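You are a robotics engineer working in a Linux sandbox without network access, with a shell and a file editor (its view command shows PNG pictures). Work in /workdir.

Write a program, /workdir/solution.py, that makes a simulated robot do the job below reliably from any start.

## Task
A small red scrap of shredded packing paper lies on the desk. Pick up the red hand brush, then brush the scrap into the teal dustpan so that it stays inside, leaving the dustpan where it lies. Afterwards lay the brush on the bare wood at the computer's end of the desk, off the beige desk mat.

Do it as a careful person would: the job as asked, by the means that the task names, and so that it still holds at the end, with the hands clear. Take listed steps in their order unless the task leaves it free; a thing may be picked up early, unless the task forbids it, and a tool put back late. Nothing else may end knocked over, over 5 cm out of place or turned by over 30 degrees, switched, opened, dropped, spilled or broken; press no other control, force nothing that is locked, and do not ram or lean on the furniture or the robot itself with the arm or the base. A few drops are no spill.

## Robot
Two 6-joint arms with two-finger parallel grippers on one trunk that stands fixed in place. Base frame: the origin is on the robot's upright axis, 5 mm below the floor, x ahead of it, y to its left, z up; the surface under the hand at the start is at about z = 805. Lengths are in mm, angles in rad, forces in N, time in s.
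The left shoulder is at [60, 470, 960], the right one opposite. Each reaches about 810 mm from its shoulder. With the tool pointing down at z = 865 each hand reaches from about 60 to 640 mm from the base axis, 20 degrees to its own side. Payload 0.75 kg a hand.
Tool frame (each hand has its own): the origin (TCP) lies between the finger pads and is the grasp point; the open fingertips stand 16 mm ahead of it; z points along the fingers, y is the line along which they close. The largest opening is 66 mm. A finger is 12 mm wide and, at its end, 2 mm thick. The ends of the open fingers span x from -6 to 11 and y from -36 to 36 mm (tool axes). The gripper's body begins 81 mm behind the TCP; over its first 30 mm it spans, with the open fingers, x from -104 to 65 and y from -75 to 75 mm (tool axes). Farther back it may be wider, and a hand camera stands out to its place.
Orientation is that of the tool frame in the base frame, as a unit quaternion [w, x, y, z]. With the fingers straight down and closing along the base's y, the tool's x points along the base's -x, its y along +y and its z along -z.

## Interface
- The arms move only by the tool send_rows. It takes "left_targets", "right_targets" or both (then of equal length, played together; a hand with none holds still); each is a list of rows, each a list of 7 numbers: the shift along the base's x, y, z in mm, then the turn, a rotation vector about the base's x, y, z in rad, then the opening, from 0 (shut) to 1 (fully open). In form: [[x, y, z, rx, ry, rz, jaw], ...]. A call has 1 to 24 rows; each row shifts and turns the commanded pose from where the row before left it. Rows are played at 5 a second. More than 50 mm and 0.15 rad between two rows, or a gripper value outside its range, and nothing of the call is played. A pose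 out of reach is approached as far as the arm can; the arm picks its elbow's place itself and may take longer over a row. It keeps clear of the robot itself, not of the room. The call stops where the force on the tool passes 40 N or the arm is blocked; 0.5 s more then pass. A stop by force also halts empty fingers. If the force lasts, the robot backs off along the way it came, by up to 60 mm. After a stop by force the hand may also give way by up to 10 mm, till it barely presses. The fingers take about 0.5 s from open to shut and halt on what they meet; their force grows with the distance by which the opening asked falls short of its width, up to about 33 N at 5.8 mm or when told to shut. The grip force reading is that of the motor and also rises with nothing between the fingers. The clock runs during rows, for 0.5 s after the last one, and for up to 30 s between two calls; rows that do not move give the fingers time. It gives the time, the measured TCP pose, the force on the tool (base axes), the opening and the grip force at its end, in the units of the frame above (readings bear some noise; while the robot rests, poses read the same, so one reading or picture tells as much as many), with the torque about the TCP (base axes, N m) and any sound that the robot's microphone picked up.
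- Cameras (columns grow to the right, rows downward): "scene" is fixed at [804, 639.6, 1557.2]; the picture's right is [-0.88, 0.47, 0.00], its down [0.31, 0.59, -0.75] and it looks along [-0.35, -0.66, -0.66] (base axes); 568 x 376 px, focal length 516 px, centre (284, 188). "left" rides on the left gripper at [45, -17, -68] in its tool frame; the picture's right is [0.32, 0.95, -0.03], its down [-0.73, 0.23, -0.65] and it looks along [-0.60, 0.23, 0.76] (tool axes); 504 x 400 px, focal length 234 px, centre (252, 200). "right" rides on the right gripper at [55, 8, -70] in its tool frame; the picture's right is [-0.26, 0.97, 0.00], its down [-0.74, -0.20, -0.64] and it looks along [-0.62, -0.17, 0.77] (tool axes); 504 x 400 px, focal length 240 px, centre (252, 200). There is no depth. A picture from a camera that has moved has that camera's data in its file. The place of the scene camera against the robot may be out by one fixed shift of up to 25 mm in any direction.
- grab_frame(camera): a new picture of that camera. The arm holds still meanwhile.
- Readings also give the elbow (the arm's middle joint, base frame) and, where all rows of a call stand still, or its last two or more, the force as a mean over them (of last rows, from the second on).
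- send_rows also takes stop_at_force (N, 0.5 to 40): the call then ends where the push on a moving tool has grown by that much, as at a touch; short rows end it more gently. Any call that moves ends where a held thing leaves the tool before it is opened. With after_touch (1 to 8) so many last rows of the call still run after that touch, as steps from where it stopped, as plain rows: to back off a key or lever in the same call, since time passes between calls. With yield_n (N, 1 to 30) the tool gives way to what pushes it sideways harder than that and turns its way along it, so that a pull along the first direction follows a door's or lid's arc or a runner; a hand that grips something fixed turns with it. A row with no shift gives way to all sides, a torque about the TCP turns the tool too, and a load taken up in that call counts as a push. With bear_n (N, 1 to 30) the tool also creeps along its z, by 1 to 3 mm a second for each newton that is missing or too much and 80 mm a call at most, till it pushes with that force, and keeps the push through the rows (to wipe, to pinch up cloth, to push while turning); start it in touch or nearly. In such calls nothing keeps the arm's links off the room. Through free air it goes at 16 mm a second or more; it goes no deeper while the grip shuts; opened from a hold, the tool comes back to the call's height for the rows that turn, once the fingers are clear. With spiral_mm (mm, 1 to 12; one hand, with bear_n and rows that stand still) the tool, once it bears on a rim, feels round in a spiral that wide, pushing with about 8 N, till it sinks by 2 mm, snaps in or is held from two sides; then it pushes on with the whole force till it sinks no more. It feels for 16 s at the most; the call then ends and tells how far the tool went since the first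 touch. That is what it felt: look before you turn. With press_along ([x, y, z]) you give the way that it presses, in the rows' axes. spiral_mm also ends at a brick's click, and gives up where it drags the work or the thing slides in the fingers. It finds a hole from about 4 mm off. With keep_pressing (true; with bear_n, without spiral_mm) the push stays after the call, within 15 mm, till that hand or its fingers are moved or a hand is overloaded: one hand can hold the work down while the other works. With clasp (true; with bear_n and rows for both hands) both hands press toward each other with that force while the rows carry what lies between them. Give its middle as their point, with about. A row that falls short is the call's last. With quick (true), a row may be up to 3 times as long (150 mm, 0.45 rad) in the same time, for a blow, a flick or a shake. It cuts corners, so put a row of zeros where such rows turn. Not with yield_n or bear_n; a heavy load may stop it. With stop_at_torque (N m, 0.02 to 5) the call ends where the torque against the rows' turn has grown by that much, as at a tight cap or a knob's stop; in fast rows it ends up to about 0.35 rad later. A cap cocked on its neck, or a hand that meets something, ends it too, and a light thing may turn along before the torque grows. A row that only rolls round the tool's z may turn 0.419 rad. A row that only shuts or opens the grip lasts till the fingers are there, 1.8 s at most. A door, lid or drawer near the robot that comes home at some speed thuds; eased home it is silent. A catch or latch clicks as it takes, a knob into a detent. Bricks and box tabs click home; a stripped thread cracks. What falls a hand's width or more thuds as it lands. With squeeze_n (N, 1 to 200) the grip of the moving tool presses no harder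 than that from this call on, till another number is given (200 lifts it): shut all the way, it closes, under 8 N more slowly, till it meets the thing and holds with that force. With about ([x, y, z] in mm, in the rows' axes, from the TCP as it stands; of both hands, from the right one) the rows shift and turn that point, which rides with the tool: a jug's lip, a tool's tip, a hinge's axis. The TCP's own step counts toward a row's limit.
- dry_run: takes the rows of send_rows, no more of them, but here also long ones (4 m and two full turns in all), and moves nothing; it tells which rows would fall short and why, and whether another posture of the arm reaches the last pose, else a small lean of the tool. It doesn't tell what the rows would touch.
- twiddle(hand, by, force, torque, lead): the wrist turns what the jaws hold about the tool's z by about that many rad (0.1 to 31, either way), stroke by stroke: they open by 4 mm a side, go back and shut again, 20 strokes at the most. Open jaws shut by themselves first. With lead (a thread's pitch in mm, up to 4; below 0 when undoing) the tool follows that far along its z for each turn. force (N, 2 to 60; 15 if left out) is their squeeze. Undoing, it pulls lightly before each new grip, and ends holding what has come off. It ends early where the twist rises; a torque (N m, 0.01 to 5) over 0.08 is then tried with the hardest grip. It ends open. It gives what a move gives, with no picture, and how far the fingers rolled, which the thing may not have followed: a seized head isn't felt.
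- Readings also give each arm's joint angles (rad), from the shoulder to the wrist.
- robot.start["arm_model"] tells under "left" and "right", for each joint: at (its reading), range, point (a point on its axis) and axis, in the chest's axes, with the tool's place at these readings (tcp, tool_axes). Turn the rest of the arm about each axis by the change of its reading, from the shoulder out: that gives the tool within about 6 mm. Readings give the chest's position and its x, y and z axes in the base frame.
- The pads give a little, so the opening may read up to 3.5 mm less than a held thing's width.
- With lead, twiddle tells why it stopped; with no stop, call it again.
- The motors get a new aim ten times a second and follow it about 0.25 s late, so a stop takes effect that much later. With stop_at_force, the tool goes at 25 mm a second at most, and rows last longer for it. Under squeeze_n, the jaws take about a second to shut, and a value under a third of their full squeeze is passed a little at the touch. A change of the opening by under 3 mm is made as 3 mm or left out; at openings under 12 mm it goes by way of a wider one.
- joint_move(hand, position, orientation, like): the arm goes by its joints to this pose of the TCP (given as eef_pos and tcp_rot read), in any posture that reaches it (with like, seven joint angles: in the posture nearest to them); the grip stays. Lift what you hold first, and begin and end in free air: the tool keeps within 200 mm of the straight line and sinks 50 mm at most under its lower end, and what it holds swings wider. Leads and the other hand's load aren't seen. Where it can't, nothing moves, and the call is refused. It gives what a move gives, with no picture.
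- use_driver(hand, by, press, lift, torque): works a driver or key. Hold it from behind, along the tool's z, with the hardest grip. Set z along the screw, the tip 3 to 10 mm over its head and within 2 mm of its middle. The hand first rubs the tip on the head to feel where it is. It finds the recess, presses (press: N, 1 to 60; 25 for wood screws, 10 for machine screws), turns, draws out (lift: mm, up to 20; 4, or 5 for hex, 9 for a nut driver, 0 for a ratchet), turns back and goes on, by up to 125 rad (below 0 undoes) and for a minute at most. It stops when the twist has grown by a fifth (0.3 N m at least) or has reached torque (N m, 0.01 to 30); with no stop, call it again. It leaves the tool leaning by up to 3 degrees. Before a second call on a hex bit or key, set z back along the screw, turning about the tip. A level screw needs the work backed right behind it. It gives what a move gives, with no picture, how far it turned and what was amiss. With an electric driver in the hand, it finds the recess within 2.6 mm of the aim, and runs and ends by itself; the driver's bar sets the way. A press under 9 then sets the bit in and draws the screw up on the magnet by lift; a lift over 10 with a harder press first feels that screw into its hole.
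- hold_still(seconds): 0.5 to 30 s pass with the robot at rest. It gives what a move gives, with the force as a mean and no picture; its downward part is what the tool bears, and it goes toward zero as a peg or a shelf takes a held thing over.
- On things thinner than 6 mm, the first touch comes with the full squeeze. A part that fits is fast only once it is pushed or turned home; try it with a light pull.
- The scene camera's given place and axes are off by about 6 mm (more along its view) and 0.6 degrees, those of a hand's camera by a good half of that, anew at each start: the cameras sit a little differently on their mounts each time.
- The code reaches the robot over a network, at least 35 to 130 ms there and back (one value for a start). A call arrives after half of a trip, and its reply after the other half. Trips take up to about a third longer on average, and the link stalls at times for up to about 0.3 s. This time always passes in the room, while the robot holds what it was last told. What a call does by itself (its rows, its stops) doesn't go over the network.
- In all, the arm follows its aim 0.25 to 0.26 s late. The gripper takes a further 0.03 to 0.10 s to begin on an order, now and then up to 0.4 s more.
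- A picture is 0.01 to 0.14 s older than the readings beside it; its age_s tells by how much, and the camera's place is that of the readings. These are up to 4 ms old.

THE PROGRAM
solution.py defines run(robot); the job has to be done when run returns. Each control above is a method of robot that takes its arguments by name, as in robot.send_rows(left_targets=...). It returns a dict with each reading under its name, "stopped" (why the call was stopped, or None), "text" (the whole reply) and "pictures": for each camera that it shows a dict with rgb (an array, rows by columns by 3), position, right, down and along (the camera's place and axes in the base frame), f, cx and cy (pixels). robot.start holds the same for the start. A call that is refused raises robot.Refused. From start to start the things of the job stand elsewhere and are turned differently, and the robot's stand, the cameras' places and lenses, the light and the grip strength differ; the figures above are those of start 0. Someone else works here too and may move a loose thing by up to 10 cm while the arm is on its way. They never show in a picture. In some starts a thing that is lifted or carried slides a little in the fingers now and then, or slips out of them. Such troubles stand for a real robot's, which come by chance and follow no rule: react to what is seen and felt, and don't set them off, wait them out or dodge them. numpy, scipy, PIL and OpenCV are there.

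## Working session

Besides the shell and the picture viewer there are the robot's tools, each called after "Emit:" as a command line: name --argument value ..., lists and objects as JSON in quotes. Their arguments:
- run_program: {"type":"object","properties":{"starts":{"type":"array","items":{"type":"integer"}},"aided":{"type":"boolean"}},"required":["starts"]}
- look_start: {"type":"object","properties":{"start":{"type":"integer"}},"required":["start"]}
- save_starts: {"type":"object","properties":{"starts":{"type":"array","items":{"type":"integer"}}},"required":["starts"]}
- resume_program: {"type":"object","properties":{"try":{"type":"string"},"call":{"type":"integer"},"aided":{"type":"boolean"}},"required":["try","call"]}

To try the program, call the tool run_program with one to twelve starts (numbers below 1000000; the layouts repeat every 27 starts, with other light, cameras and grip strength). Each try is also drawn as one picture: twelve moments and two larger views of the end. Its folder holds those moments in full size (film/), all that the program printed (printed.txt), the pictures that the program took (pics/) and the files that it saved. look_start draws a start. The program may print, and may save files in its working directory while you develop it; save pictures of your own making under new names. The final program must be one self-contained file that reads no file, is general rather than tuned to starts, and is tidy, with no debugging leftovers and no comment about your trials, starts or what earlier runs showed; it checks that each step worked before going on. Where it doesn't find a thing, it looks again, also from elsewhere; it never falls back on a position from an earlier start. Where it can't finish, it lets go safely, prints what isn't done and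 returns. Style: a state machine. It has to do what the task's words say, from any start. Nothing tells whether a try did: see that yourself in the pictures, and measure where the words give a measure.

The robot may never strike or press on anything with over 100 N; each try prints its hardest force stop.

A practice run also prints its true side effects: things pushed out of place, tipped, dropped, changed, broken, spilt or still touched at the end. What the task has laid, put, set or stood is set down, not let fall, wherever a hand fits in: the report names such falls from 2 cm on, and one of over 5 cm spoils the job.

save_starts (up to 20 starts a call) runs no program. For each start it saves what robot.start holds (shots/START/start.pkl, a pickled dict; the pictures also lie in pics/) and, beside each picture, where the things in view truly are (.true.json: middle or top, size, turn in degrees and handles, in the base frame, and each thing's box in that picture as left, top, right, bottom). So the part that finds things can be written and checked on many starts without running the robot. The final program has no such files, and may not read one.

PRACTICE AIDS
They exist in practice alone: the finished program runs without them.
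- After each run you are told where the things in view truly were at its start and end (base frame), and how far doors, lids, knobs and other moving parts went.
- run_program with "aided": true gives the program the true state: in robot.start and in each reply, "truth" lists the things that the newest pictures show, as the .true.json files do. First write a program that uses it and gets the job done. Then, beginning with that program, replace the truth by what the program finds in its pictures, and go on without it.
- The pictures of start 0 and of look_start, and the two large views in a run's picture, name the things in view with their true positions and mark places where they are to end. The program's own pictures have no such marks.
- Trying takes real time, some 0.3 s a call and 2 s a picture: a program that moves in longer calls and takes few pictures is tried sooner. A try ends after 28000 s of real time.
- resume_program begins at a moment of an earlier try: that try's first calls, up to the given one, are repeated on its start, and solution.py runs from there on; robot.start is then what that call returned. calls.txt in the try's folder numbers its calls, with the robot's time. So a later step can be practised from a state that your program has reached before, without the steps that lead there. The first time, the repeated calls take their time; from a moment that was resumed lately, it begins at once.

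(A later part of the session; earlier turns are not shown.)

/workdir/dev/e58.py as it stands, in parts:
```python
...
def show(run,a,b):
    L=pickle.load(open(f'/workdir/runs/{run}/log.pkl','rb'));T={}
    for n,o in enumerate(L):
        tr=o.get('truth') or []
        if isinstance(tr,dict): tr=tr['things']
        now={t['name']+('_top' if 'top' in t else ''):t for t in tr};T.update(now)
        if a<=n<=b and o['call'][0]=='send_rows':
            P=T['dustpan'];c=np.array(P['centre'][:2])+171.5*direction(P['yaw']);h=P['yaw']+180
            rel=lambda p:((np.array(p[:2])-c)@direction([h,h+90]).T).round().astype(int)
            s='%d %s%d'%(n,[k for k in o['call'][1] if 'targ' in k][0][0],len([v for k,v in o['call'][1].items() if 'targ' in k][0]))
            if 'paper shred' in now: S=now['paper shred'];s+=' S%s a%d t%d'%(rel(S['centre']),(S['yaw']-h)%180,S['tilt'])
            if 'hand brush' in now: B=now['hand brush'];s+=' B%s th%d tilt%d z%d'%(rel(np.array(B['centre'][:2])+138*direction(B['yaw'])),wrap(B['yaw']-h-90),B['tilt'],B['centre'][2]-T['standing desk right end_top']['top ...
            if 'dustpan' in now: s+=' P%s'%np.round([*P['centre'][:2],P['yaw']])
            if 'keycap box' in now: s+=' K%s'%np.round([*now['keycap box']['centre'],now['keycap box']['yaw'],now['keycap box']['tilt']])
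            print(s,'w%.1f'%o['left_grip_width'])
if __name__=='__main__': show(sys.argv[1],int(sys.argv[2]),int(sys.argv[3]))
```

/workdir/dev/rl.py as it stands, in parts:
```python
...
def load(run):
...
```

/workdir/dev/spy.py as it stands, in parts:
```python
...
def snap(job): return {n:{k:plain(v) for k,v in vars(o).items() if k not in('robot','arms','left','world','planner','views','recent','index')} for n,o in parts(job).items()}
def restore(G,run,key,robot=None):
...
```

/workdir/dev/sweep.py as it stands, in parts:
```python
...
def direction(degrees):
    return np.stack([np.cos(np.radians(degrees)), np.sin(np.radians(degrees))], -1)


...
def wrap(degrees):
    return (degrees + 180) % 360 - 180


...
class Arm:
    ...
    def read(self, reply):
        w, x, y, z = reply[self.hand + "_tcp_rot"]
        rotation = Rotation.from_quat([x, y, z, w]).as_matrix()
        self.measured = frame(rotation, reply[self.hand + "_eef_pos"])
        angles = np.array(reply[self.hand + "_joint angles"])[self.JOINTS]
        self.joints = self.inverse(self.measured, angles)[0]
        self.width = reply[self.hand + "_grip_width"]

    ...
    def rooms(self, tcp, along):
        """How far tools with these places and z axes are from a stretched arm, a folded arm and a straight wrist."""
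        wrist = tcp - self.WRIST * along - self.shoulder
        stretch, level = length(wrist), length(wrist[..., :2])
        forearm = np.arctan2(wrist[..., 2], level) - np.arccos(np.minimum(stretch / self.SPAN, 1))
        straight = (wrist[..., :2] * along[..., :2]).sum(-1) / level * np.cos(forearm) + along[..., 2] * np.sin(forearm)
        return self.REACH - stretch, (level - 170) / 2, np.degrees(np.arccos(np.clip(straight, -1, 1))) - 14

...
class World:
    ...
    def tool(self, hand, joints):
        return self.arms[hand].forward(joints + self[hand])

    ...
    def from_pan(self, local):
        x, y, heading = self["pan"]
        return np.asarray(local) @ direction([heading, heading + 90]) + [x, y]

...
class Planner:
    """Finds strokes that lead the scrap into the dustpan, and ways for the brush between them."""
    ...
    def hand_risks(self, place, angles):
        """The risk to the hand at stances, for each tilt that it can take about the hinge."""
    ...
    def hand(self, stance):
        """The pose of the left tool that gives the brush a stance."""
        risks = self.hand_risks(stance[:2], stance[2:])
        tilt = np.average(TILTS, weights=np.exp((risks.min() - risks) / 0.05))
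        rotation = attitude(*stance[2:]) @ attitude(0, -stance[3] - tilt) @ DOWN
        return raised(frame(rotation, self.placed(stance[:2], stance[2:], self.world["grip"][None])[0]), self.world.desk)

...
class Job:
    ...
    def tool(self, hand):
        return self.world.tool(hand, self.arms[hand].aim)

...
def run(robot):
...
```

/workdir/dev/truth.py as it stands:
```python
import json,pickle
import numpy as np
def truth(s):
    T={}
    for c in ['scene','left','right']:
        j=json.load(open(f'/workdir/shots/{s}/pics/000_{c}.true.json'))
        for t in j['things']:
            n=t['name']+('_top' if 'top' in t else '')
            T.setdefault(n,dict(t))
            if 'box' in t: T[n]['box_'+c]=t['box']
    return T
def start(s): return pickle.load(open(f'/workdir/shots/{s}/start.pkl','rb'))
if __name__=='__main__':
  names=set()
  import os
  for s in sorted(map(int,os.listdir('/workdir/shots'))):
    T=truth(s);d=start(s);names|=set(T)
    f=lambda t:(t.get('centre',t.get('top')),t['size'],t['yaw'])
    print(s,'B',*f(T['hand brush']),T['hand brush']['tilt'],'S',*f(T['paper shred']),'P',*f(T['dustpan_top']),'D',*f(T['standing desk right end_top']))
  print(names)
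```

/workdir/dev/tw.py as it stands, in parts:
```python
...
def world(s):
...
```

```bash
cd /workdir; sed -i "s/if 'keycap box' in now: s+=/if 'keycap box' in now and len(sys.argv)>4: s+=/; s/print(s,'w%.1f'%o\['left_grip_width'\])/print(s.replace('. ',' ').replace('.]',']').replace('  ',' ').replace('[ ','['))/" dev/e58.py; grep -E "^[A-Z]|drag|plan" runs/069_start543/spy.txt | sed -n '/CORNER/,/PEEK/p' | cut -c1-90; python dev/e58.py 069_start543 53 90
```

```text
    plan 6.7 0.8s | CORNER phi-88/-93 h-72 p3-7 r2 ->[60 -31] +1
    drag 49 to -31 -199 -18 -1 0 err 2 -3 0 1 0
AIM @49 t93
PUSH_IN @51 t96
    drag 55 to -31 -199 -18 3 22 err 1 -2 0 -1 0
    drag 56 to -32 -199 -18 3 22 err 2 -4 0 -1 0
    drag 57 to -30 -121 -18 3 22 err 0 -2 0 0 0
    drag 58 to -28 -105 -38 3 22 err -1 5 1 1 0
    drag 59 to -26 -89 -52 3 22 err -2 5 1 0 0
    drag 60 to -25 -74 -60 3 22 err -1 4 0 1 0
    drag 61 to -25 -58 -68 3 22 err 0 -3 -1 -1 0
    drag 62 to 36 -16 -68 7 20 err -6 10 1 2 0
WITHDRAW @63 t117
    drag 66 to 29 -73 -68 21 0 err 1 -5 0 0 0
FIND_SCRAP @66 t123
APPROACH @68 t125
    plan 5.5 2.0s | phi180/180 h-25 p22-22 r3 ->[84 -45] +0
    drag 70 to -1 -14 -25 22 0 err 4 -2 0 -2 0
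AIM @70 t137
PUSH_IN @71 t137
    drag 75 to 77 -43 -25 22 0 err 0 1 0 0 0
WITHDRAW @76 t146
    drag 79 to 18 -28 -25 22 0 err 3 -3 0 -1 0
FIND_SCRAP @79 t150
PEEK @88 t157
53 r1 S[-19 -162] a89 t0 B[-29 -198] th76 tilt1 z39 P[571 -168  -5]
54 r3 S[-18 -165] a89 t0 B[-27 -201] th76 tilt1 z39 P[572 -171  -5]
55 l4 S[-18 -165] a89 t0 B[-28 -187] th77 tilt22 z41 P[572 -171  -5]
56 l1 S[-18 -165] a89 t0 B[-29 -181] th76 tilt22 z40 P[572 -171  -5]
57 l4 S[-8 -109] a76 t0 B[-29 -108] th77 tilt22 z43 P[572 -171  -5]
58 l4 S[-6 -105] a74 t0 B[-23 -100] th59 tilt22 z44 P[572 -171  -5]
59 l3 S[-5 -103] a76 t0 B[-18 -87] th45 tilt22 z42 P[572 -171  -5]
60 l2 S[-2 -90] a90 t0 B[-15 -70] th36 tilt22 z42 P[572 -171  -5]
61 l2 S[9 -62] a141 t10 B[-6 -49] th26 tilt23 z41 P[572 -171  -5]
62 l11 S[35 -48] a128 t10 B[34 -18] th32 tilt22 z54 P[572 -171  -5]
63 r9 S[38 -47] a128 t10 B[32 -21] th32 tilt21 z56 P[565 -173  -6]
64 r7 S[38 -47] a128 t10 B[32 -20] th32 tilt21 z56 P[565 -173  -6]
66 l11 B[16 -53] th27 tilt20 z90 P[565 -173  -6]
67 r9 B[16 -53] th27 tilt20 z89 P[565 -173  -6]
69 r14 S[53 -34] a139 t9 B[16 -53] th27 tilt20 z89 P[565 -173  -6]
70 l17 S[53 -34] a139 t9 B[-33 -4] th70 tilt24 z90 P[565 -173  -6]
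72 r8 B[-33 -4] th70 tilt24 z90 P[565 -173  -6]
73 r1 B[-33 -4] th70 tilt24 z90 P[565 -173  -6]
74 r3 B[-32 -5] th70 tilt24 z90 P[566 -174  -6]
75 l8 B[47 -34] th70 tilt22 z91 P[566 -174  -6]
76 r8 B[47 -37] th71 tilt22 z91 P[564 -175  -7]
77 r4 B[47 -36] th71 tilt22 z91 P[564 -175  -7]
79 l4 S[88 -34] a135 t0 B[22 -23] th75 tilt22 z92 P[595 -177 -12]
80 r2 S[88 -34] a135 t0 B[22 -23] th75 tilt22 z92 P[595 -177 -12]
82 r5 B[22 -23] th75 tilt22 z92 P[595 -177 -12]
84 r3 B[23 -23] th75 tilt22 z91 P[596 -177 -12]
86 r5 B[23 -23] th75 tilt22 z92 P[596 -177 -12]
89 r6 B[23 -23] th75 tilt22 z92 P[596 -177 -12]
90 l2 B[11 -24] th76 tilt30 z105 P[596 -177 -12]
```

```bash
cd /workdir; for r in 069_start564 069_start553 069_start590 069_start592 068_start510; do echo == $r; a=$(grep -E "^[A-Z]|plan" runs/$r/spy.txt | sed -n '/CORNER/,$p' | grep -m1 PUSH_IN | sed 's/.*@//; s/ .*//'); python dev/e58.py $r $((a+2)) $((a+13)) | grep -v "^[0-9]* r[0-9][0-9]"; done
```

```text
== 069_start564
53 r1 S[-15 -166] a86 t0 B[-27 -203] th76 tilt2 z39 P[537 -51 -2]
54 r3 S[-10 -162] a86 t0 B[-22 -200] th76 tilt2 z39 P[542 -48 -2]
55 l4 S[-9 -162] a86 t0 B[-21 -182] th76 tilt21 z41 P[543 -48 -2]
56 l1 S[-9 -162] a86 t0 B[-22 -182] th76 tilt21 z42 P[543 -48 -2]
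57 l4 S[-5 -102] a75 t0 B[-21 -107] th77 tilt21 z43 P[543 -48 -2]
58 l4 S[-5 -102] a75 t0 B[-18 -99] th60 tilt21 z45 P[543 -48 -2]
59 l2 S[-4 -99] a77 t0 B[-16 -84] th46 tilt22 z44 P[543 -48 -2]
60 l2 S[-5 -91] a73 t0 B[-16 -68] th37 tilt21 z42 P[543 -48 -2]
61 l2 S[-2 -71] a90 t2 B[-10 -50] th28 tilt21 z41 P[543 -48 -2]
62 l7 S[1 -50] a137 t175 B[45 -7] th29 tilt21 z55 P[543 -48 -2]
63 r9 S[-1 -50] a141 t175 B[43 -8] th29 tilt21 z56 P[540 -49 -2]
== 069_start553
52 r4 S[-30 -149] a83 t0 B[-39 -182] th75 tilt1 z39 P[506 -221 -10]
53 r1 S[-30 -149] a83 t0 B[-39 -182] th75 tilt1 z39 P[506 -221 -10]
54 r3 S[-28 -148] a83 t0 B[-37 -181] th75 tilt1 z39 P[508 -220 -10]
55 l4 S[-27 -148] a83 t0 B[-36 -165] th76 tilt22 z41 P[509 -220 -10]
56 l1 S[-27 -148] a83 t0 B[-38 -168] th77 tilt22 z42 P[509 -220 -10]
57 l4 S[-22 -104] a75 t0 B[-37 -103] th77 tilt22 z44 P[509 -220 -10]
58 l4 S[-21 -102] a74 t0 B[-31 -96] th60 tilt22 z45 P[509 -220 -10]
59 l4 S[-15 -95] a72 t0 B[-21 -82] th45 tilt22 z44 P[509 -220 -10]
60 l2 S[-10 -88] a71 t0 B[-19 -68] th37 tilt22 z41 P[509 -220 -10]
61 l2 S[8 -52] a114 t170 B[5 -43] th24 tilt22 z43 P[509 -220 -10]
62 l10 S[-2 -61] a106 t171 B[35 -16] th32 tilt23 z55 P[509 -220 -10]
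63 r8 S[-3 -61] a106 t171 B[35 -17] th32 tilt23 z56 P[508 -220 -10]
== 069_start590
54 r2 S[-24 -148] a82 t0 B[-31 -180] th85 tilt2 z40 P[511 -160 -21]
55 r1 S[-24 -148] a82 t0 B[-31 -180] th85 tilt2 z40 P[511 -160 -21]
56 r3 S[-24 -141] a81 t0 B[-31 -174] th84 tilt2 z40 P[514 -158 -20]
57 l4 S[-24 -141] a81 t0 B[-33 -159] th85 tilt22 z41 P[514 -158 -20]
58 l1 S[-24 -141] a81 t0 B[-41 -156] th85 tilt22 z39 P[514 -158 -20]
59 l2 S[-23 -122] a78 t0 B[-41 -111] th78 tilt22 z42 P[514 -158 -20]
60 l4 S[-16 -102] a64 t0 B[-33 -91] th59 tilt22 z45 P[514 -158 -20]
61 l3 S[-6 -77] a75 t0 B[-24 -72] th43 tilt22 z44 P[514 -158 -20]
62 l4 S[-4 -73] a86 t0 B[-11 -50] th33 tilt24 z44 P[514 -158 -20]
63 l8 S[-4 -73] a86 t0 B[25 -36] th36 tilt24 z55 P[514 -158 -20]
64 r8 S[-7 -77] a86 t0 B[21 -38] th36 tilt24 z57 P[510 -160 -20]
== 069_start592
61 r1 S[-7 -152] a91 t0 B[-11 -195] th76 tilt4 z47 P[549 -173  0]
62 r3 S[-3 -152] a91 t0 B[-7 -195] th76 tilt4 z47 P[553 -173  0]
63 l4 S[-3 -151] a91 t0 B[-5 -176] th76 tilt22 z43 P[553 -172  0]
64 l1 S[-3 -151] a91 t0 B[-18 -170] th76 tilt22 z44 P[553 -172  0]
65 l4 S[-1 -134] a85 t4 B[-23 -106] th78 tilt23 z45 P[553 -172  0]
66 l4 S[-3 -134] a79 t1 B[-18 -95] th59 tilt22 z45 P[553 -172  0]
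67 l3 S[-8 -129] a70 t5 B[-13 -84] th45 tilt22 z44 P[553 -172  0]
68 l2 S[-16 -117] a58 t5 B[-12 -67] th36 tilt22 z42 P[553 -172  0]
69 l2 S[-20 -109] a50 t0 B[-4 -48] th26 tilt22 z44 P[553 -172  0]
70 l6 S[-20 -109] a50 t0 B[47 -11] th29 tilt21 z57 P[553 -172  0]
71 r8 S[-24 -112] a50 t0 B[45 -13] th29 tilt21 z58 P[549 -175  0]
== 068_start510
61 r3 S[-26 -162] a85 t0 B[-47 -203] th76 tilt3 z45 P[537 -51 -2]
62 r1 S[-26 -162] a85 t0 B[-47 -203] th76 tilt3 z45 P[537 -51 -2]
63 r3 S[-23 -160] a85 t0 B[-43 -201] th76 tilt3 z45 P[540 -49 -2]
64 l4 S[-23 -160] a85 t0 B[-37 -178] th75 tilt21 z42 P[540 -49 -2]
65 l4 S[-14 -103] a77 t0 B[-33 -104] th77 tilt21 z42 P[541 -49 -2]
66 l4 S[-14 -102] a77 t0 B[-28 -93] th59 tilt21 z44 P[541 -49 -2]
67 l2 S[-9 -96] a74 t0 B[-22 -83] th45 tilt21 z46 P[541 -49 -2]
68 l2 S[-6 -89] a69 t0 B[-20 -68] th37 tilt21 z41 P[541 -49 -2]
69 l2 S[-2 -69] a86 t0 B[-13 -48] th27 tilt21 z40 P[541 -49 -2]
70 l10 S[62 -29] a155 t0 B[101 33] th35 tilt19 z66 P[541 -49 -1]
71 r8 S[62 -31] a155 t0 B[102 34] th35 tilt19 z67 P[539 -50 -2]
72 r4 S[62 -31] a155 t0 B[103 34] th35 tilt19 z67 P[539 -50 -2]
```

```bash
cd /workdir; grep -E "^[A-Z]|drag|plan" runs/069_start553/spy.txt | sed -n '/plan 9.2/,/PEEK/p' | cut -c1-90 | tr '\n' ';' | sed 's/    / /g'; echo; python dev/e58.py 069_start553 139 158; grep -E "^[A-Z]|drag|plan|STOP" runs/069_start563/spy.txt | grep -B3 STOP | cut -c1-100
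```

```text
 plan 9.2 7.0s | CORNER phi-88/-93 h-77 p3-7 r4 ->[60 -22] +1; drag 134 to -27 -160 -61 -1 0 err 1 -4 0 -1 0;AIM @134 t285;PUSH_IN @136 t288; drag 140 to -26 -161 -61 3 22 err 6 -4 0 -3 0; drag 141 to -26 -161 -61 3 22 err 5 -5 0 -3 0; drag 142 to -27 -122 -61 3 22 err 0 -5 0 -3 0; drag 143 to -27 -107 -61 3 22 err 3 -6 0 -4 0; drag 144 to -27 -92 -61 3 22 err 4 -7 0 -3 0; drag 145 to -27 -78 -63 3 22 err 3 -5 0 -3 0; drag 146 to -27 -63 -71 3 22 err 3 -4 0 -3 0; drag 147 to -27 -48 -78 3 22 err 4 -7 0 -3 0; drag 148 to 36 -7 -73 7 20 err 0 11 1 -1 0;WITHDRAW @149 t307; drag 152 to 28 -66 -73 21 0 err -2 -5 0 3 0;FIND_SCRAP @152 t314;PEEK @163 t331;
139 r3 S[-4 -51] a121 t172 B[-12 -156] th35 tilt6 z41 P[504 -227  -9]
140 l4 S[-4 -50] a121 t172 B[-7 -144] th36 tilt21 z41 P[504 -226  -9]
141 l1 S[-4 -50] a121 t172 B[-6 -145] th36 tilt22 z41 P[504 -226  -9]
142 l2 S[-4 -50] a120 t172 B[-2 -111] th36 tilt22 z40 P[504 -226  -9]
143 l1 S[-4 -51] a120 t172 B[-2 -90] th35 tilt21 z39 P[504 -226  -9]
144 l1 S[-4 -51] a120 t172 B[-1 -72] th35 tilt21 z44 P[504 -226  -9]
145 l1 S[-4 -51] a120 t172 B[-2 -60] th34 tilt21 z43 P[504 -226  -9]
146 l2 S[-4 -51] a119 t172 B[-5 -48] th27 tilt22 z46 P[504 -226  -9]
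147 l4 S[-4 -51] a119 t172 B[-1 -33] th20 tilt22 z46 P[505 -226  -9]
148 l8 S[-8 -52] a120 t180 B[30 -10] th32 tilt23 z52 P[505 -226  -9]
149 r8 S[-10 -54] a120 t180 B[29 -12] th32 tilt23 z52 P[502 -228  -9]
150 r14 S[-10 -54] a120 t180 B[29 -12] th32 tilt23 z52 P[502 -228  -9]
152 l11 B[5 -52] th26 tilt22 z91 P[486 -243  -9]
153 r5 B[6 -52] th26 tilt22 z91 P[486 -243  -9]
155 r22 B[5 -52] th26 tilt22 z91 P[486 -243  -9]
157 r5 S[-24 -71] a120 t180 B[5 -53] th26 tilt22 z91 P[486 -243  -9]
    drag 167 to -27 -91 -67 3 22 err 1 3 0 0 0
    drag 168 to -27 -76 -75 3 24 err -2 0 0 -1 -1
    drag 169 to -27 -61 -83 3 26 err 1 -5 0 -1 0
   STOP 170 stopped in row 5 (left hand): the force on the tool passed its limit at 40 N (the readin
--
APPROACH @200 t417
    plan 11.3 19.4s | phi77/77 h-19 p2-2 r1 ->[-15 -100] +2
    drag 202 to 70 -85 -65 50 0 err -1 0 0 1 1
   STOP 206 stopped in row 4 (left hand): the force on the tool passed its limit at 40 N (the readin
```

```bash
cd /workdir/dev; cat > e61.py <<'E'
from tw import *
for s in (3,13,23,25):
    w,S=world(s);p=Planner(w);w['grip'][:]=[-254,0,66]
    for u,v in((-25,-42),(-25,-58),(-25,-74),(-18,-80)):
        out=[]
        for lean in(22,30):
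            for th in(18,22,26,30):
                st=np.r_[w.from_pan([u,v]),wrap(w['pan'][2]+90+th),2.5,lean];H=p.hand(st)
                r=w.arms['left'].rooms(H[:3,3],H[:3,2])
                out.append('%d:%d/%.1f'%(th,578-r[0],p.hand_risks(st[:2],st[2:]).min()))
            out.append('|')
        print(s,(u,v),*out)
E
python e61.py
```

```text
3 (-25, -42) 18:590/34.4 22:569/0.8 26:557/0.3 30:564/0.3 | 18:573/1.4 22:563/0.5 26:556/0.5 30:569/0.6 |
3 (-25, -58) 18:586/30.1 22:565/0.5 26:552/0.3 30:557/0.2 | 18:567/0.5 22:559/0.3 26:567/0.3 30:562/0.1 |
3 (-25, -74) 18:582/12.4 22:562/0.3 26:559/0.2 30:550/0.2 | 18:563/0.3 22:553/0.3 26:560/0.1 30:553/0.1 |
3 (-18, -80) 18:574/2.0 22:556/0.2 26:552/0.1 30:561/0.1 | 18:559/0.2 22:560/0.1 26:551/0.1 30:544/0.1 |
13 (-25, -42) 18:589/33.1 22:569/0.7 26:556/0.4 30:564/0.3 | 18:572/1.2 22:566/0.5 26:556/0.7 30:567/0.9 |
13 (-25, -58) 18:584/21.1 22:563/0.4 26:553/0.4 30:557/0.2 | 18:566/0.5 22:559/0.4 26:568/0.4 30:563/0.1 |
13 (-25, -74) 18:580/7.5 22:561/0.3 26:560/0.2 30:550/0.3 | 18:561/0.3 22:560/0.4 26:560/0.1 30:554/0.1 |
13 (-18, -80) 18:572/1.3 22:555/0.2 26:551/0.2 30:562/0.1 | 18:557/0.3 22:559/0.1 26:551/0.1 30:545/0.1 |
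23 (-25, -42) 18:647/94.4 22:622/66.0 26:598/42.4 30:575/2.6 | 18:620/64.1 22:598/42.3 26:577/3.8 30:559/0.3 |
23 (-25, -58) 18:652/98.0 22:621/65.3 26:597/41.7 30:574/2.0 | 18:619/62.9 22:597/41.3 26:576/2.6 30:559/0.3 |
23 (-25, -74) 18:651/101.4 22:621/65.1 26:597/41.5 30:573/1.7 | 18:618/62.5 22:596/40.6 26:574/2.0 30:557/0.2 |
23 (-18, -80) 18:643/89.3 22:614/57.9 26:590/34.4 30:566/0.5 | 18:610/54.8 22:589/33.3 26:567/0.5 30:554/0.2 |
25 (-25, -42) 18:556/0.1 22:551/0.2 26:559/0.1 30:555/0.0 | 18:554/0.1 22:547/0.1 26:543/0.1 30:542/0.0 |
25 (-25, -58) 18:548/0.1 22:557/0.0 26:550/0.0 30:545/0.0 | 18:546/0.1 22:554/0.1 26:552/0.1 30:546/0.1 |
25 (-25, -74) 18:556/0.1 22:549/0.0 26:541/0.0 30:539/0.0 | 18:556/0.0 22:552/0.0 26:549/0.0 30:546/0.0 |
25 (-18, -80) 18:550/0.0 22:543/0.0 26:547/0.0 30:545/0.0 | 18:548/0.0 22:543/0.0 26:541/0.0 30:539/0.0 |
```

```bash
cd /workdir/dev; cat > e62.py <<'E'
"corner strokes: per call hand height, implied pitch and tip height, scrap"
import sys,pickle,glob,numpy as np,sweep,spy
from sweep import *
def go(run):
    L=pickle.load(open(f'/workdir/runs/{run}/log.pkl','rb'));S=pickle.load(open(f'/workdir/runs/{run}/snap.pkl','rb'));ks=list(S)
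    for i,k in enumerate(ks[:-1]):
        if k[1]!='push_in' or not S[k]['job']['stroke'].get('lead_in'): continue
        job=spy.restore(vars(sweep),run,k);w=job.world;out=[]
        for n in range(k[0]+1,ks[i+1][0]+1):
            o=L[n];tr=o.get('truth') or []
            if isinstance(tr,dict): tr=tr['things']
            T={t['name']+('_top' if 'top' in t else ''):t for t in tr}
            if 'left_targets' not in o['call'][1] or not all(x in T for x in('hand brush','dustpan','paper shred')): continue
            job.left.read(o);z=w.tool('left',job.left.joints)[2,3]-w.desk;B=T['hand brush'];zc=B['centre'][2]-T['standing desk right end_top']['top'][2]
            c=np.cos(np.radians(B['tilt']));g=w['grip'];sp=(z-zc-(g[2]-39)*c)/(-g[0]-138)
            P=T['dustpan'];pc=np.array(P['centre'][:2])+171.5*direction(P['yaw']);h=P['yaw']+180;s=T['paper shred'];uv=(np.array(s['centre'][:2])-pc)@direction([h,h+90]).T
            out.append('h%d c%d t%d S%d,%d,%d'%(z,zc,zc-138*sp-39*c,*uv.round(),(s['yaw']-h)%180))
        if out: print(run[:3],run[9:],int(run[9:])%27,' | '.join(out[-3:]))
for r in sys.argv[1:]:
    for d in sorted(glob.glob(f'/workdir/runs/{r}_start*')): go(d.split('/')[-1])
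E
python e62.py 068 069; python - <<'E'
import pickle
L=pickle.load(open('/workdir/runs/069_start543/log.pkl','rb'))
tr=L[60]['truth'];print([t for t in (tr['things'] if isinstance(tr,dict) else tr) if t['name'] in('hand brush','paper shred')])
E
```

```text
068 488 2 h74 c42 t-3 S-6,-82,72 | h72 c42 t0 S5,-62,84 | h116 c64 t-4 S64,-27,158
068 489 3 h76 c43 t-1 S-12,-88,135 | h71 c43 t4 S2,-53,119 | h120 c70 t5 S77,5,4
068 499 13 h77 c42 t-2 S-5,-92,77 | h76 c46 t7 S17,-51,10 | h113 c64 t2 S66,-38,33
068 502 16 h77 c43 t-3 S-7,-93,64 | h70 c42 t2 S3,-63,109 | h112 c67 t6 S55,-34,106
068 509 23 h76 c44 t6 S-3,-48,90 | h75 c44 t7 S-1,-32,90 | h126 c68 t-1 S-11,9,97
068 509 23 h74 c42 t2 S-7,16,102 | h73 c42 t2 S-6,24,117 | h98 c52 t-4 S-6,30,114
068 509 23 h69 c42 t6 S-7,27,115 | h70 c42 t5 S-7,27,115 | h97 c52 t-4 S-7,27,115
068 509 23 h69 c41 t4 S-8,26,114 | h70 c41 t3 S-8,26,114 | h96 c51 t-5 S-8,26,114
068 509 23 h69 c41 t5 S-6,24,115 | h70 c41 t4 S-6,24,115 | h97 c50 t-8 S-6,24,115
068 509 23 h71 c41 t3 S-7,27,110 | h72 c42 t4 S-7,27,110 | h99 c50 t-9 S-7,27,110
068 509 23 h71 c41 t4 S-4,32,103 | h72 c41 t3 S-4,32,103 | h103 c52 t-8 S-5,32,103
068 510 24 h72 c41 t-4 S-6,-89,69 | h68 c40 t-2 S-2,-69,86 | h111 c66 t3 S62,-29,155
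068 511 25 h67 c41 t-4 S-15,-93,127 | h61 c40 t0 S-7,-60,118 | h104 c65 t3 S26,-27,121
068 516 3 h73 c42 t-3 S-3,-80,90 | h70 c42 t0 S-3,-60,90 | h117 c68 t0 S91,13,34
068 538 25 h77 c44 t-5 S-2,-106,88 | h75 c42 t-6 S-2,-100,90 | h72 c40 t-7 S-3,-86,87
069 542 2 h80 c44 t-1 S-10,-85,67 | h76 c43 t0 S-6,-75,72 | h95 c55 t4 S46,-35,107
069 543 3 h74 c42 t-5 S-2,-90,90 | h67 c41 t1 S9,-62,141 | h99 c54 t-8 S35,-48,128
069 553 13 h76 c41 t-6 S-10,-88,71 | h65 c43 t10 S8,-52,114 | h104 c55 t-8 S-2,-61,106
[{'name': 'hand brush', 'centre': [693.0, 1.0, 845.0], 'size': [284.0, 36.0, 78.0], 'yaw': -59.0, 'tilt': 22, 'foot_top_z': [794.0, 896.0], 'handles': [[642.0, 67.0, 872.0]]}, {'name': 'paper shred', 'centre': [753.0, -96.0, 805.0], 'size': [25.0, 5.0, 3.0], 'yaw': -95.0, 'tilt': 0, 'foot_top_z': [803.0, 806.0]}]Traceback (most recent call last):
  File "/workdir/dev/e62.py", line 20, in <module>
    for d in sorted(glob.glob(f'/workdir/runs/{r}_start*')): go(d.split('/')[-1])
                                                             ~~^^^^^^^^^^^^^^^^^^
  File "/workdir/dev/e62.py", line 14, in go
    job.left.read(o);z=w.tool('left',job.left.joints)[2,3]-w.desk;B=T['hand brush'];zc=B['centre'][2]-T['standing desk right end_top']['top'][2]
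                                                                                                      ~^^^^^^^^^^^^^^^^^^^^^^^^^^^^^^^
KeyError: 'standing desk right end_top'
```

```bash
cd /workdir && wc -l src/*.py && cat src/00_head.py src/10_arm.py
```

```text
   89 src/00_head.py
  114 src/10_arm.py
  160 src/20_view.py
  362 src/30_world.py
  519 src/40_plan.py
  513 src/50_job.py
 1757 total
"""Brush a scrap of paper into a dustpan, then lay the brush on the bare wood.

The left hand works the brush and the right hand carries the camera that watches it.
Held by the end of its handle, the brush hinges between the finger pads, so its front
bristles stay on the desk under their own weight. Every picture of the dustpan and the
brush also refines the calibration of the arms and cameras. Lengths are in mm; angles
are in rad, except for those of the brush and of the plans, which are in degrees.
"""
import heapq
import itertools
from dataclasses import dataclass

import cv2
import numpy as np
from scipy import ndimage
from scipy.spatial.transform import Rotation


class Trouble(Exception):
    """A step did not work."""


# ---------------------------------------------------------------- geometry

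DOWN = np.diag([-1.0, 1.0, -1.0])


def frame(rotation, position):
    out = np.tile(np.eye(4), (*np.shape(rotation)[:-2], 1, 1))
    out[..., :3, :3], out[..., :3, 3] = rotation, position
    return out


def nudge(step):
    """The frame of a shift and a rotation vector."""
    return frame(cv2.Rodrigues(np.array(step[3:], float))[0], step[:3])


def turn_of(rotation):
    return Rotation.from_matrix(rotation).as_rotvec()


def difference(goal, start):
    """The shift and turn, in base axes, that lead from one frame to another."""
    return np.r_[goal[:3, 3] - start[:3, 3], turn_of(goal[:3, :3] @ start[:3, :3].T)]


def advance(start, step):
    return frame(nudge(step)[:3, :3] @ start[:3, :3], start[:3, 3] + step[:3])


def raised(pose, height):
    return frame(pose[:3, :3], pose[:3, 3] + [0, 0, height])


def apply(pose, points):
    return np.asarray(points) @ np.swapaxes(pose[..., :3, :3], -1, -2) + (pose[:3, 3] if pose.ndim == 2 else pose[:, None, :3, 3])


def spin(degrees, axis, toward):
    """Rotations that turn one axis toward another."""
    out = np.tile(np.eye(3), (*np.shape(degrees), 1, 1))
    cosine, sine = np.cos(np.radians(degrees)), np.sin(np.radians(degrees))
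    out[..., axis, axis] = out[..., toward, toward] = cosine
    out[..., toward, axis], out[..., axis, toward] = sine, -sine
    return out


def attitude(heading, pitch=0.0, lean=0.0):
    """Rotations by a heading, then a lean about that heading, then a nose-down pitch."""
    return spin(heading, 0, 1) @ spin(lean, 1, 2) @ spin(pitch, 2, 0)


def direction(degrees):
    return np.stack([np.cos(np.radians(degrees)), np.sin(np.radians(degrees))], -1)


def bearing(vector):
    return np.degrees(np.arctan2(vector[1], vector[0]))


def wrap(degrees):
    return (degrees + 180) % 360 - 180


def length(vectors):
    return np.linalg.norm(vectors, axis=-1)


# ---------------------------------------------------------------- arms

class Arm:
    """One arm's kinematics and its motion, with an allowance for the joints' friction and give."""

    JOINTS = [0, 1, 3, 4, 5, 6]
    PLAY = np.array([0.003, 0.021, 0.009, 0.006, 0.007, 0.003])
    GIVE = np.array([0, 5, 3, 16, 0, 0]) * 1e-5     # for each mm of lever that the hand's weight has
    WRIST = 200.0   # from the TCP
    SPAN = 606      # from shoulder to wrist, with a straight elbow
    REACH = 578     # a straighter arm reads its friction as a collision

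    def __init__(self, robot, hand):
        self.robot, self.hand = robot, hand
        model = robot.start["arm_model"][hand]
        chest = np.array(robot.start["chest position"])
        self.zero = np.array(model["at"])[self.JOINTS]
        self.limits = np.array(model["range"])[self.JOINTS]
        self.points = np.array(model["point"])[self.JOINTS] + chest
        axes = np.array(model["axis"])[self.JOINTS]
        self.axes = axes / length(axes)[:, None]
        tool_axes = Rotation.from_matrix(np.array(model["tool_axes"]).T).as_matrix()
        self.tool = frame(tool_axes, model["tcp"] + chest)
        self.shoulder = self.points[1]
        self.trend = np.zeros(6)
        self.jaw = 1.0
        self.read(robot.start)
        self.home, self.aim = self.measured, self.joints
        self.command = self.forward(self.joints - self.sag(self.joints))

    def read(self, reply):
        w, x, y, z = reply[self.hand + "_tcp_rot"]
        rotation = Rotation.from_quat([x, y, z, w]).as_matrix()
        self.measured = frame(rotation, reply[self.hand + "_eef_pos"])
        angles = np.array(reply[self.hand + "_joint angles"])[self.JOINTS]
        self.joints = self.inverse(self.measured, angles)[0]
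        self.width = reply[self.hand + "_grip_width"]

    def links(self, joints):
        poses = [np.eye(4)]
        for axis, point, angle in zip(self.axes, self.points, joints - self.zero):
            rotation = cv2.Rodrigues(axis * angle)[0]
            poses.append(poses[-1] @ frame(rotation, point - rotation @ point))
        return poses

    def forward(self, joints):
        return self.links(joints)[-1] @ self.tool

    def slope(self, links, point):
        """How a point of the tool shifts and turns with each joint."""
        axes = np.array([link[:3, :3] @ axis for link, axis in zip(links, self.axes)])
        pivots = np.array([apply(link, pivot) for link, pivot in zip(links, self.points)])
        return np.hstack([np.cross(axes, point - pivots), axes])

    def sag(self, joints):
        links = self.links(joints)
        return -self.GIVE * self.slope(links, apply(links[-1] @ self.tool, [0, 0, -self.WRIST / 2]))[:, 2]

    def inverse(self, goal, joints):
        """The joint angles near the given ones that reach a pose, and the remaining error."""
        weight = np.repeat([1.0, self.WRIST], 3)
        for _ in range(60):
            links = self.links(joints)
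            pose = links[-1] @ self.tool
            error = difference(goal, pose) * weight
            if length(error) < 0.01:
                break
            slope = self.slope(links, pose[:3, 3]) * weight
            step = np.linalg.solve(slope @ slope.T + 4 * np.eye(6), slope @ error)
            joints = np.clip(joints + step / max(1, np.abs(step).max() / 0.3), *self.limits.T)
        return joints, length(error)

    def rooms(self, tcp, along):
        """How far tools with these places and z axes are from a stretched arm, a folded arm and a straight wrist."""
        wrist = tcp - self.WRIST * along - self.shoulder
        stretch, level = length(wrist), length(wrist[..., :2])
        forearm = np.arctan2(wrist[..., 2], level) - np.arccos(np.minimum(stretch / self.SPAN, 1))
        straight = (wrist[..., :2] * along[..., :2]).sum(-1) / level * np.cos(forearm) + along[..., 2] * np.sin(forearm)
        return self.REACH - stretch, (level - 170) / 2, np.degrees(np.arccos(np.clip(straight, -1, 1))) - 14

    def within_reach(self, pose):
        """A pose, drawn toward the shoulder if it would overstretch the arm."""
        wrist = apply(pose, [0, 0, -self.WRIST]) - self.shoulder
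        return frame(pose[:3, :3], pose[:3, 3] + wrist * min((self.REACH + 7) / length(wrist) - 1, 0))

    def send(self, rows, quick=False):
        for first in range(0, len(rows), 24):
            batch = [[*map(float, row), self.jaw] for row in rows[first:first + 24]]
            reply = self.robot.send_rows(**{self.hand + "_targets": batch}, quick=quick)
            self.read(reply)
            trouble = reply["stopped"] or next((key for key in reply if "out of reach" in key), None)
            if trouble:
                self.command, self.aim = self.measured, self.joints
                raise Trouble(trouble)

    def follow(self, path, quick=False):
        """Run through joint angles. Where the joints come to rest tells where the robot holds its commanded pose to be."""
        rows = []
        for joints in path:
            self.trend = np.clip(self.trend + (joints - self.aim) / 0.001, -1, 1)
            command = self.forward(joints + self.PLAY * self.trend - self.sag(joints))
            step = difference(command, self.command)
            parts = int(max(length(step[:3]) / 49, length(step[3:]) / 0.149) / (3 if quick else 1)) + 1
            rows += [step / parts] * parts
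            self.command, self.aim = command, joints
        self.send(rows, quick)
        miss = np.clip(self.joints - self.aim, -0.04, 0.04)
        self.command = advance(self.command, 0.35 * difference(self.forward(self.aim + miss), self.forward(self.aim)))

    def set_jaw(self, opening):
        self.jaw = float(opening)
        self.send(np.zeros((3, 6)))
```

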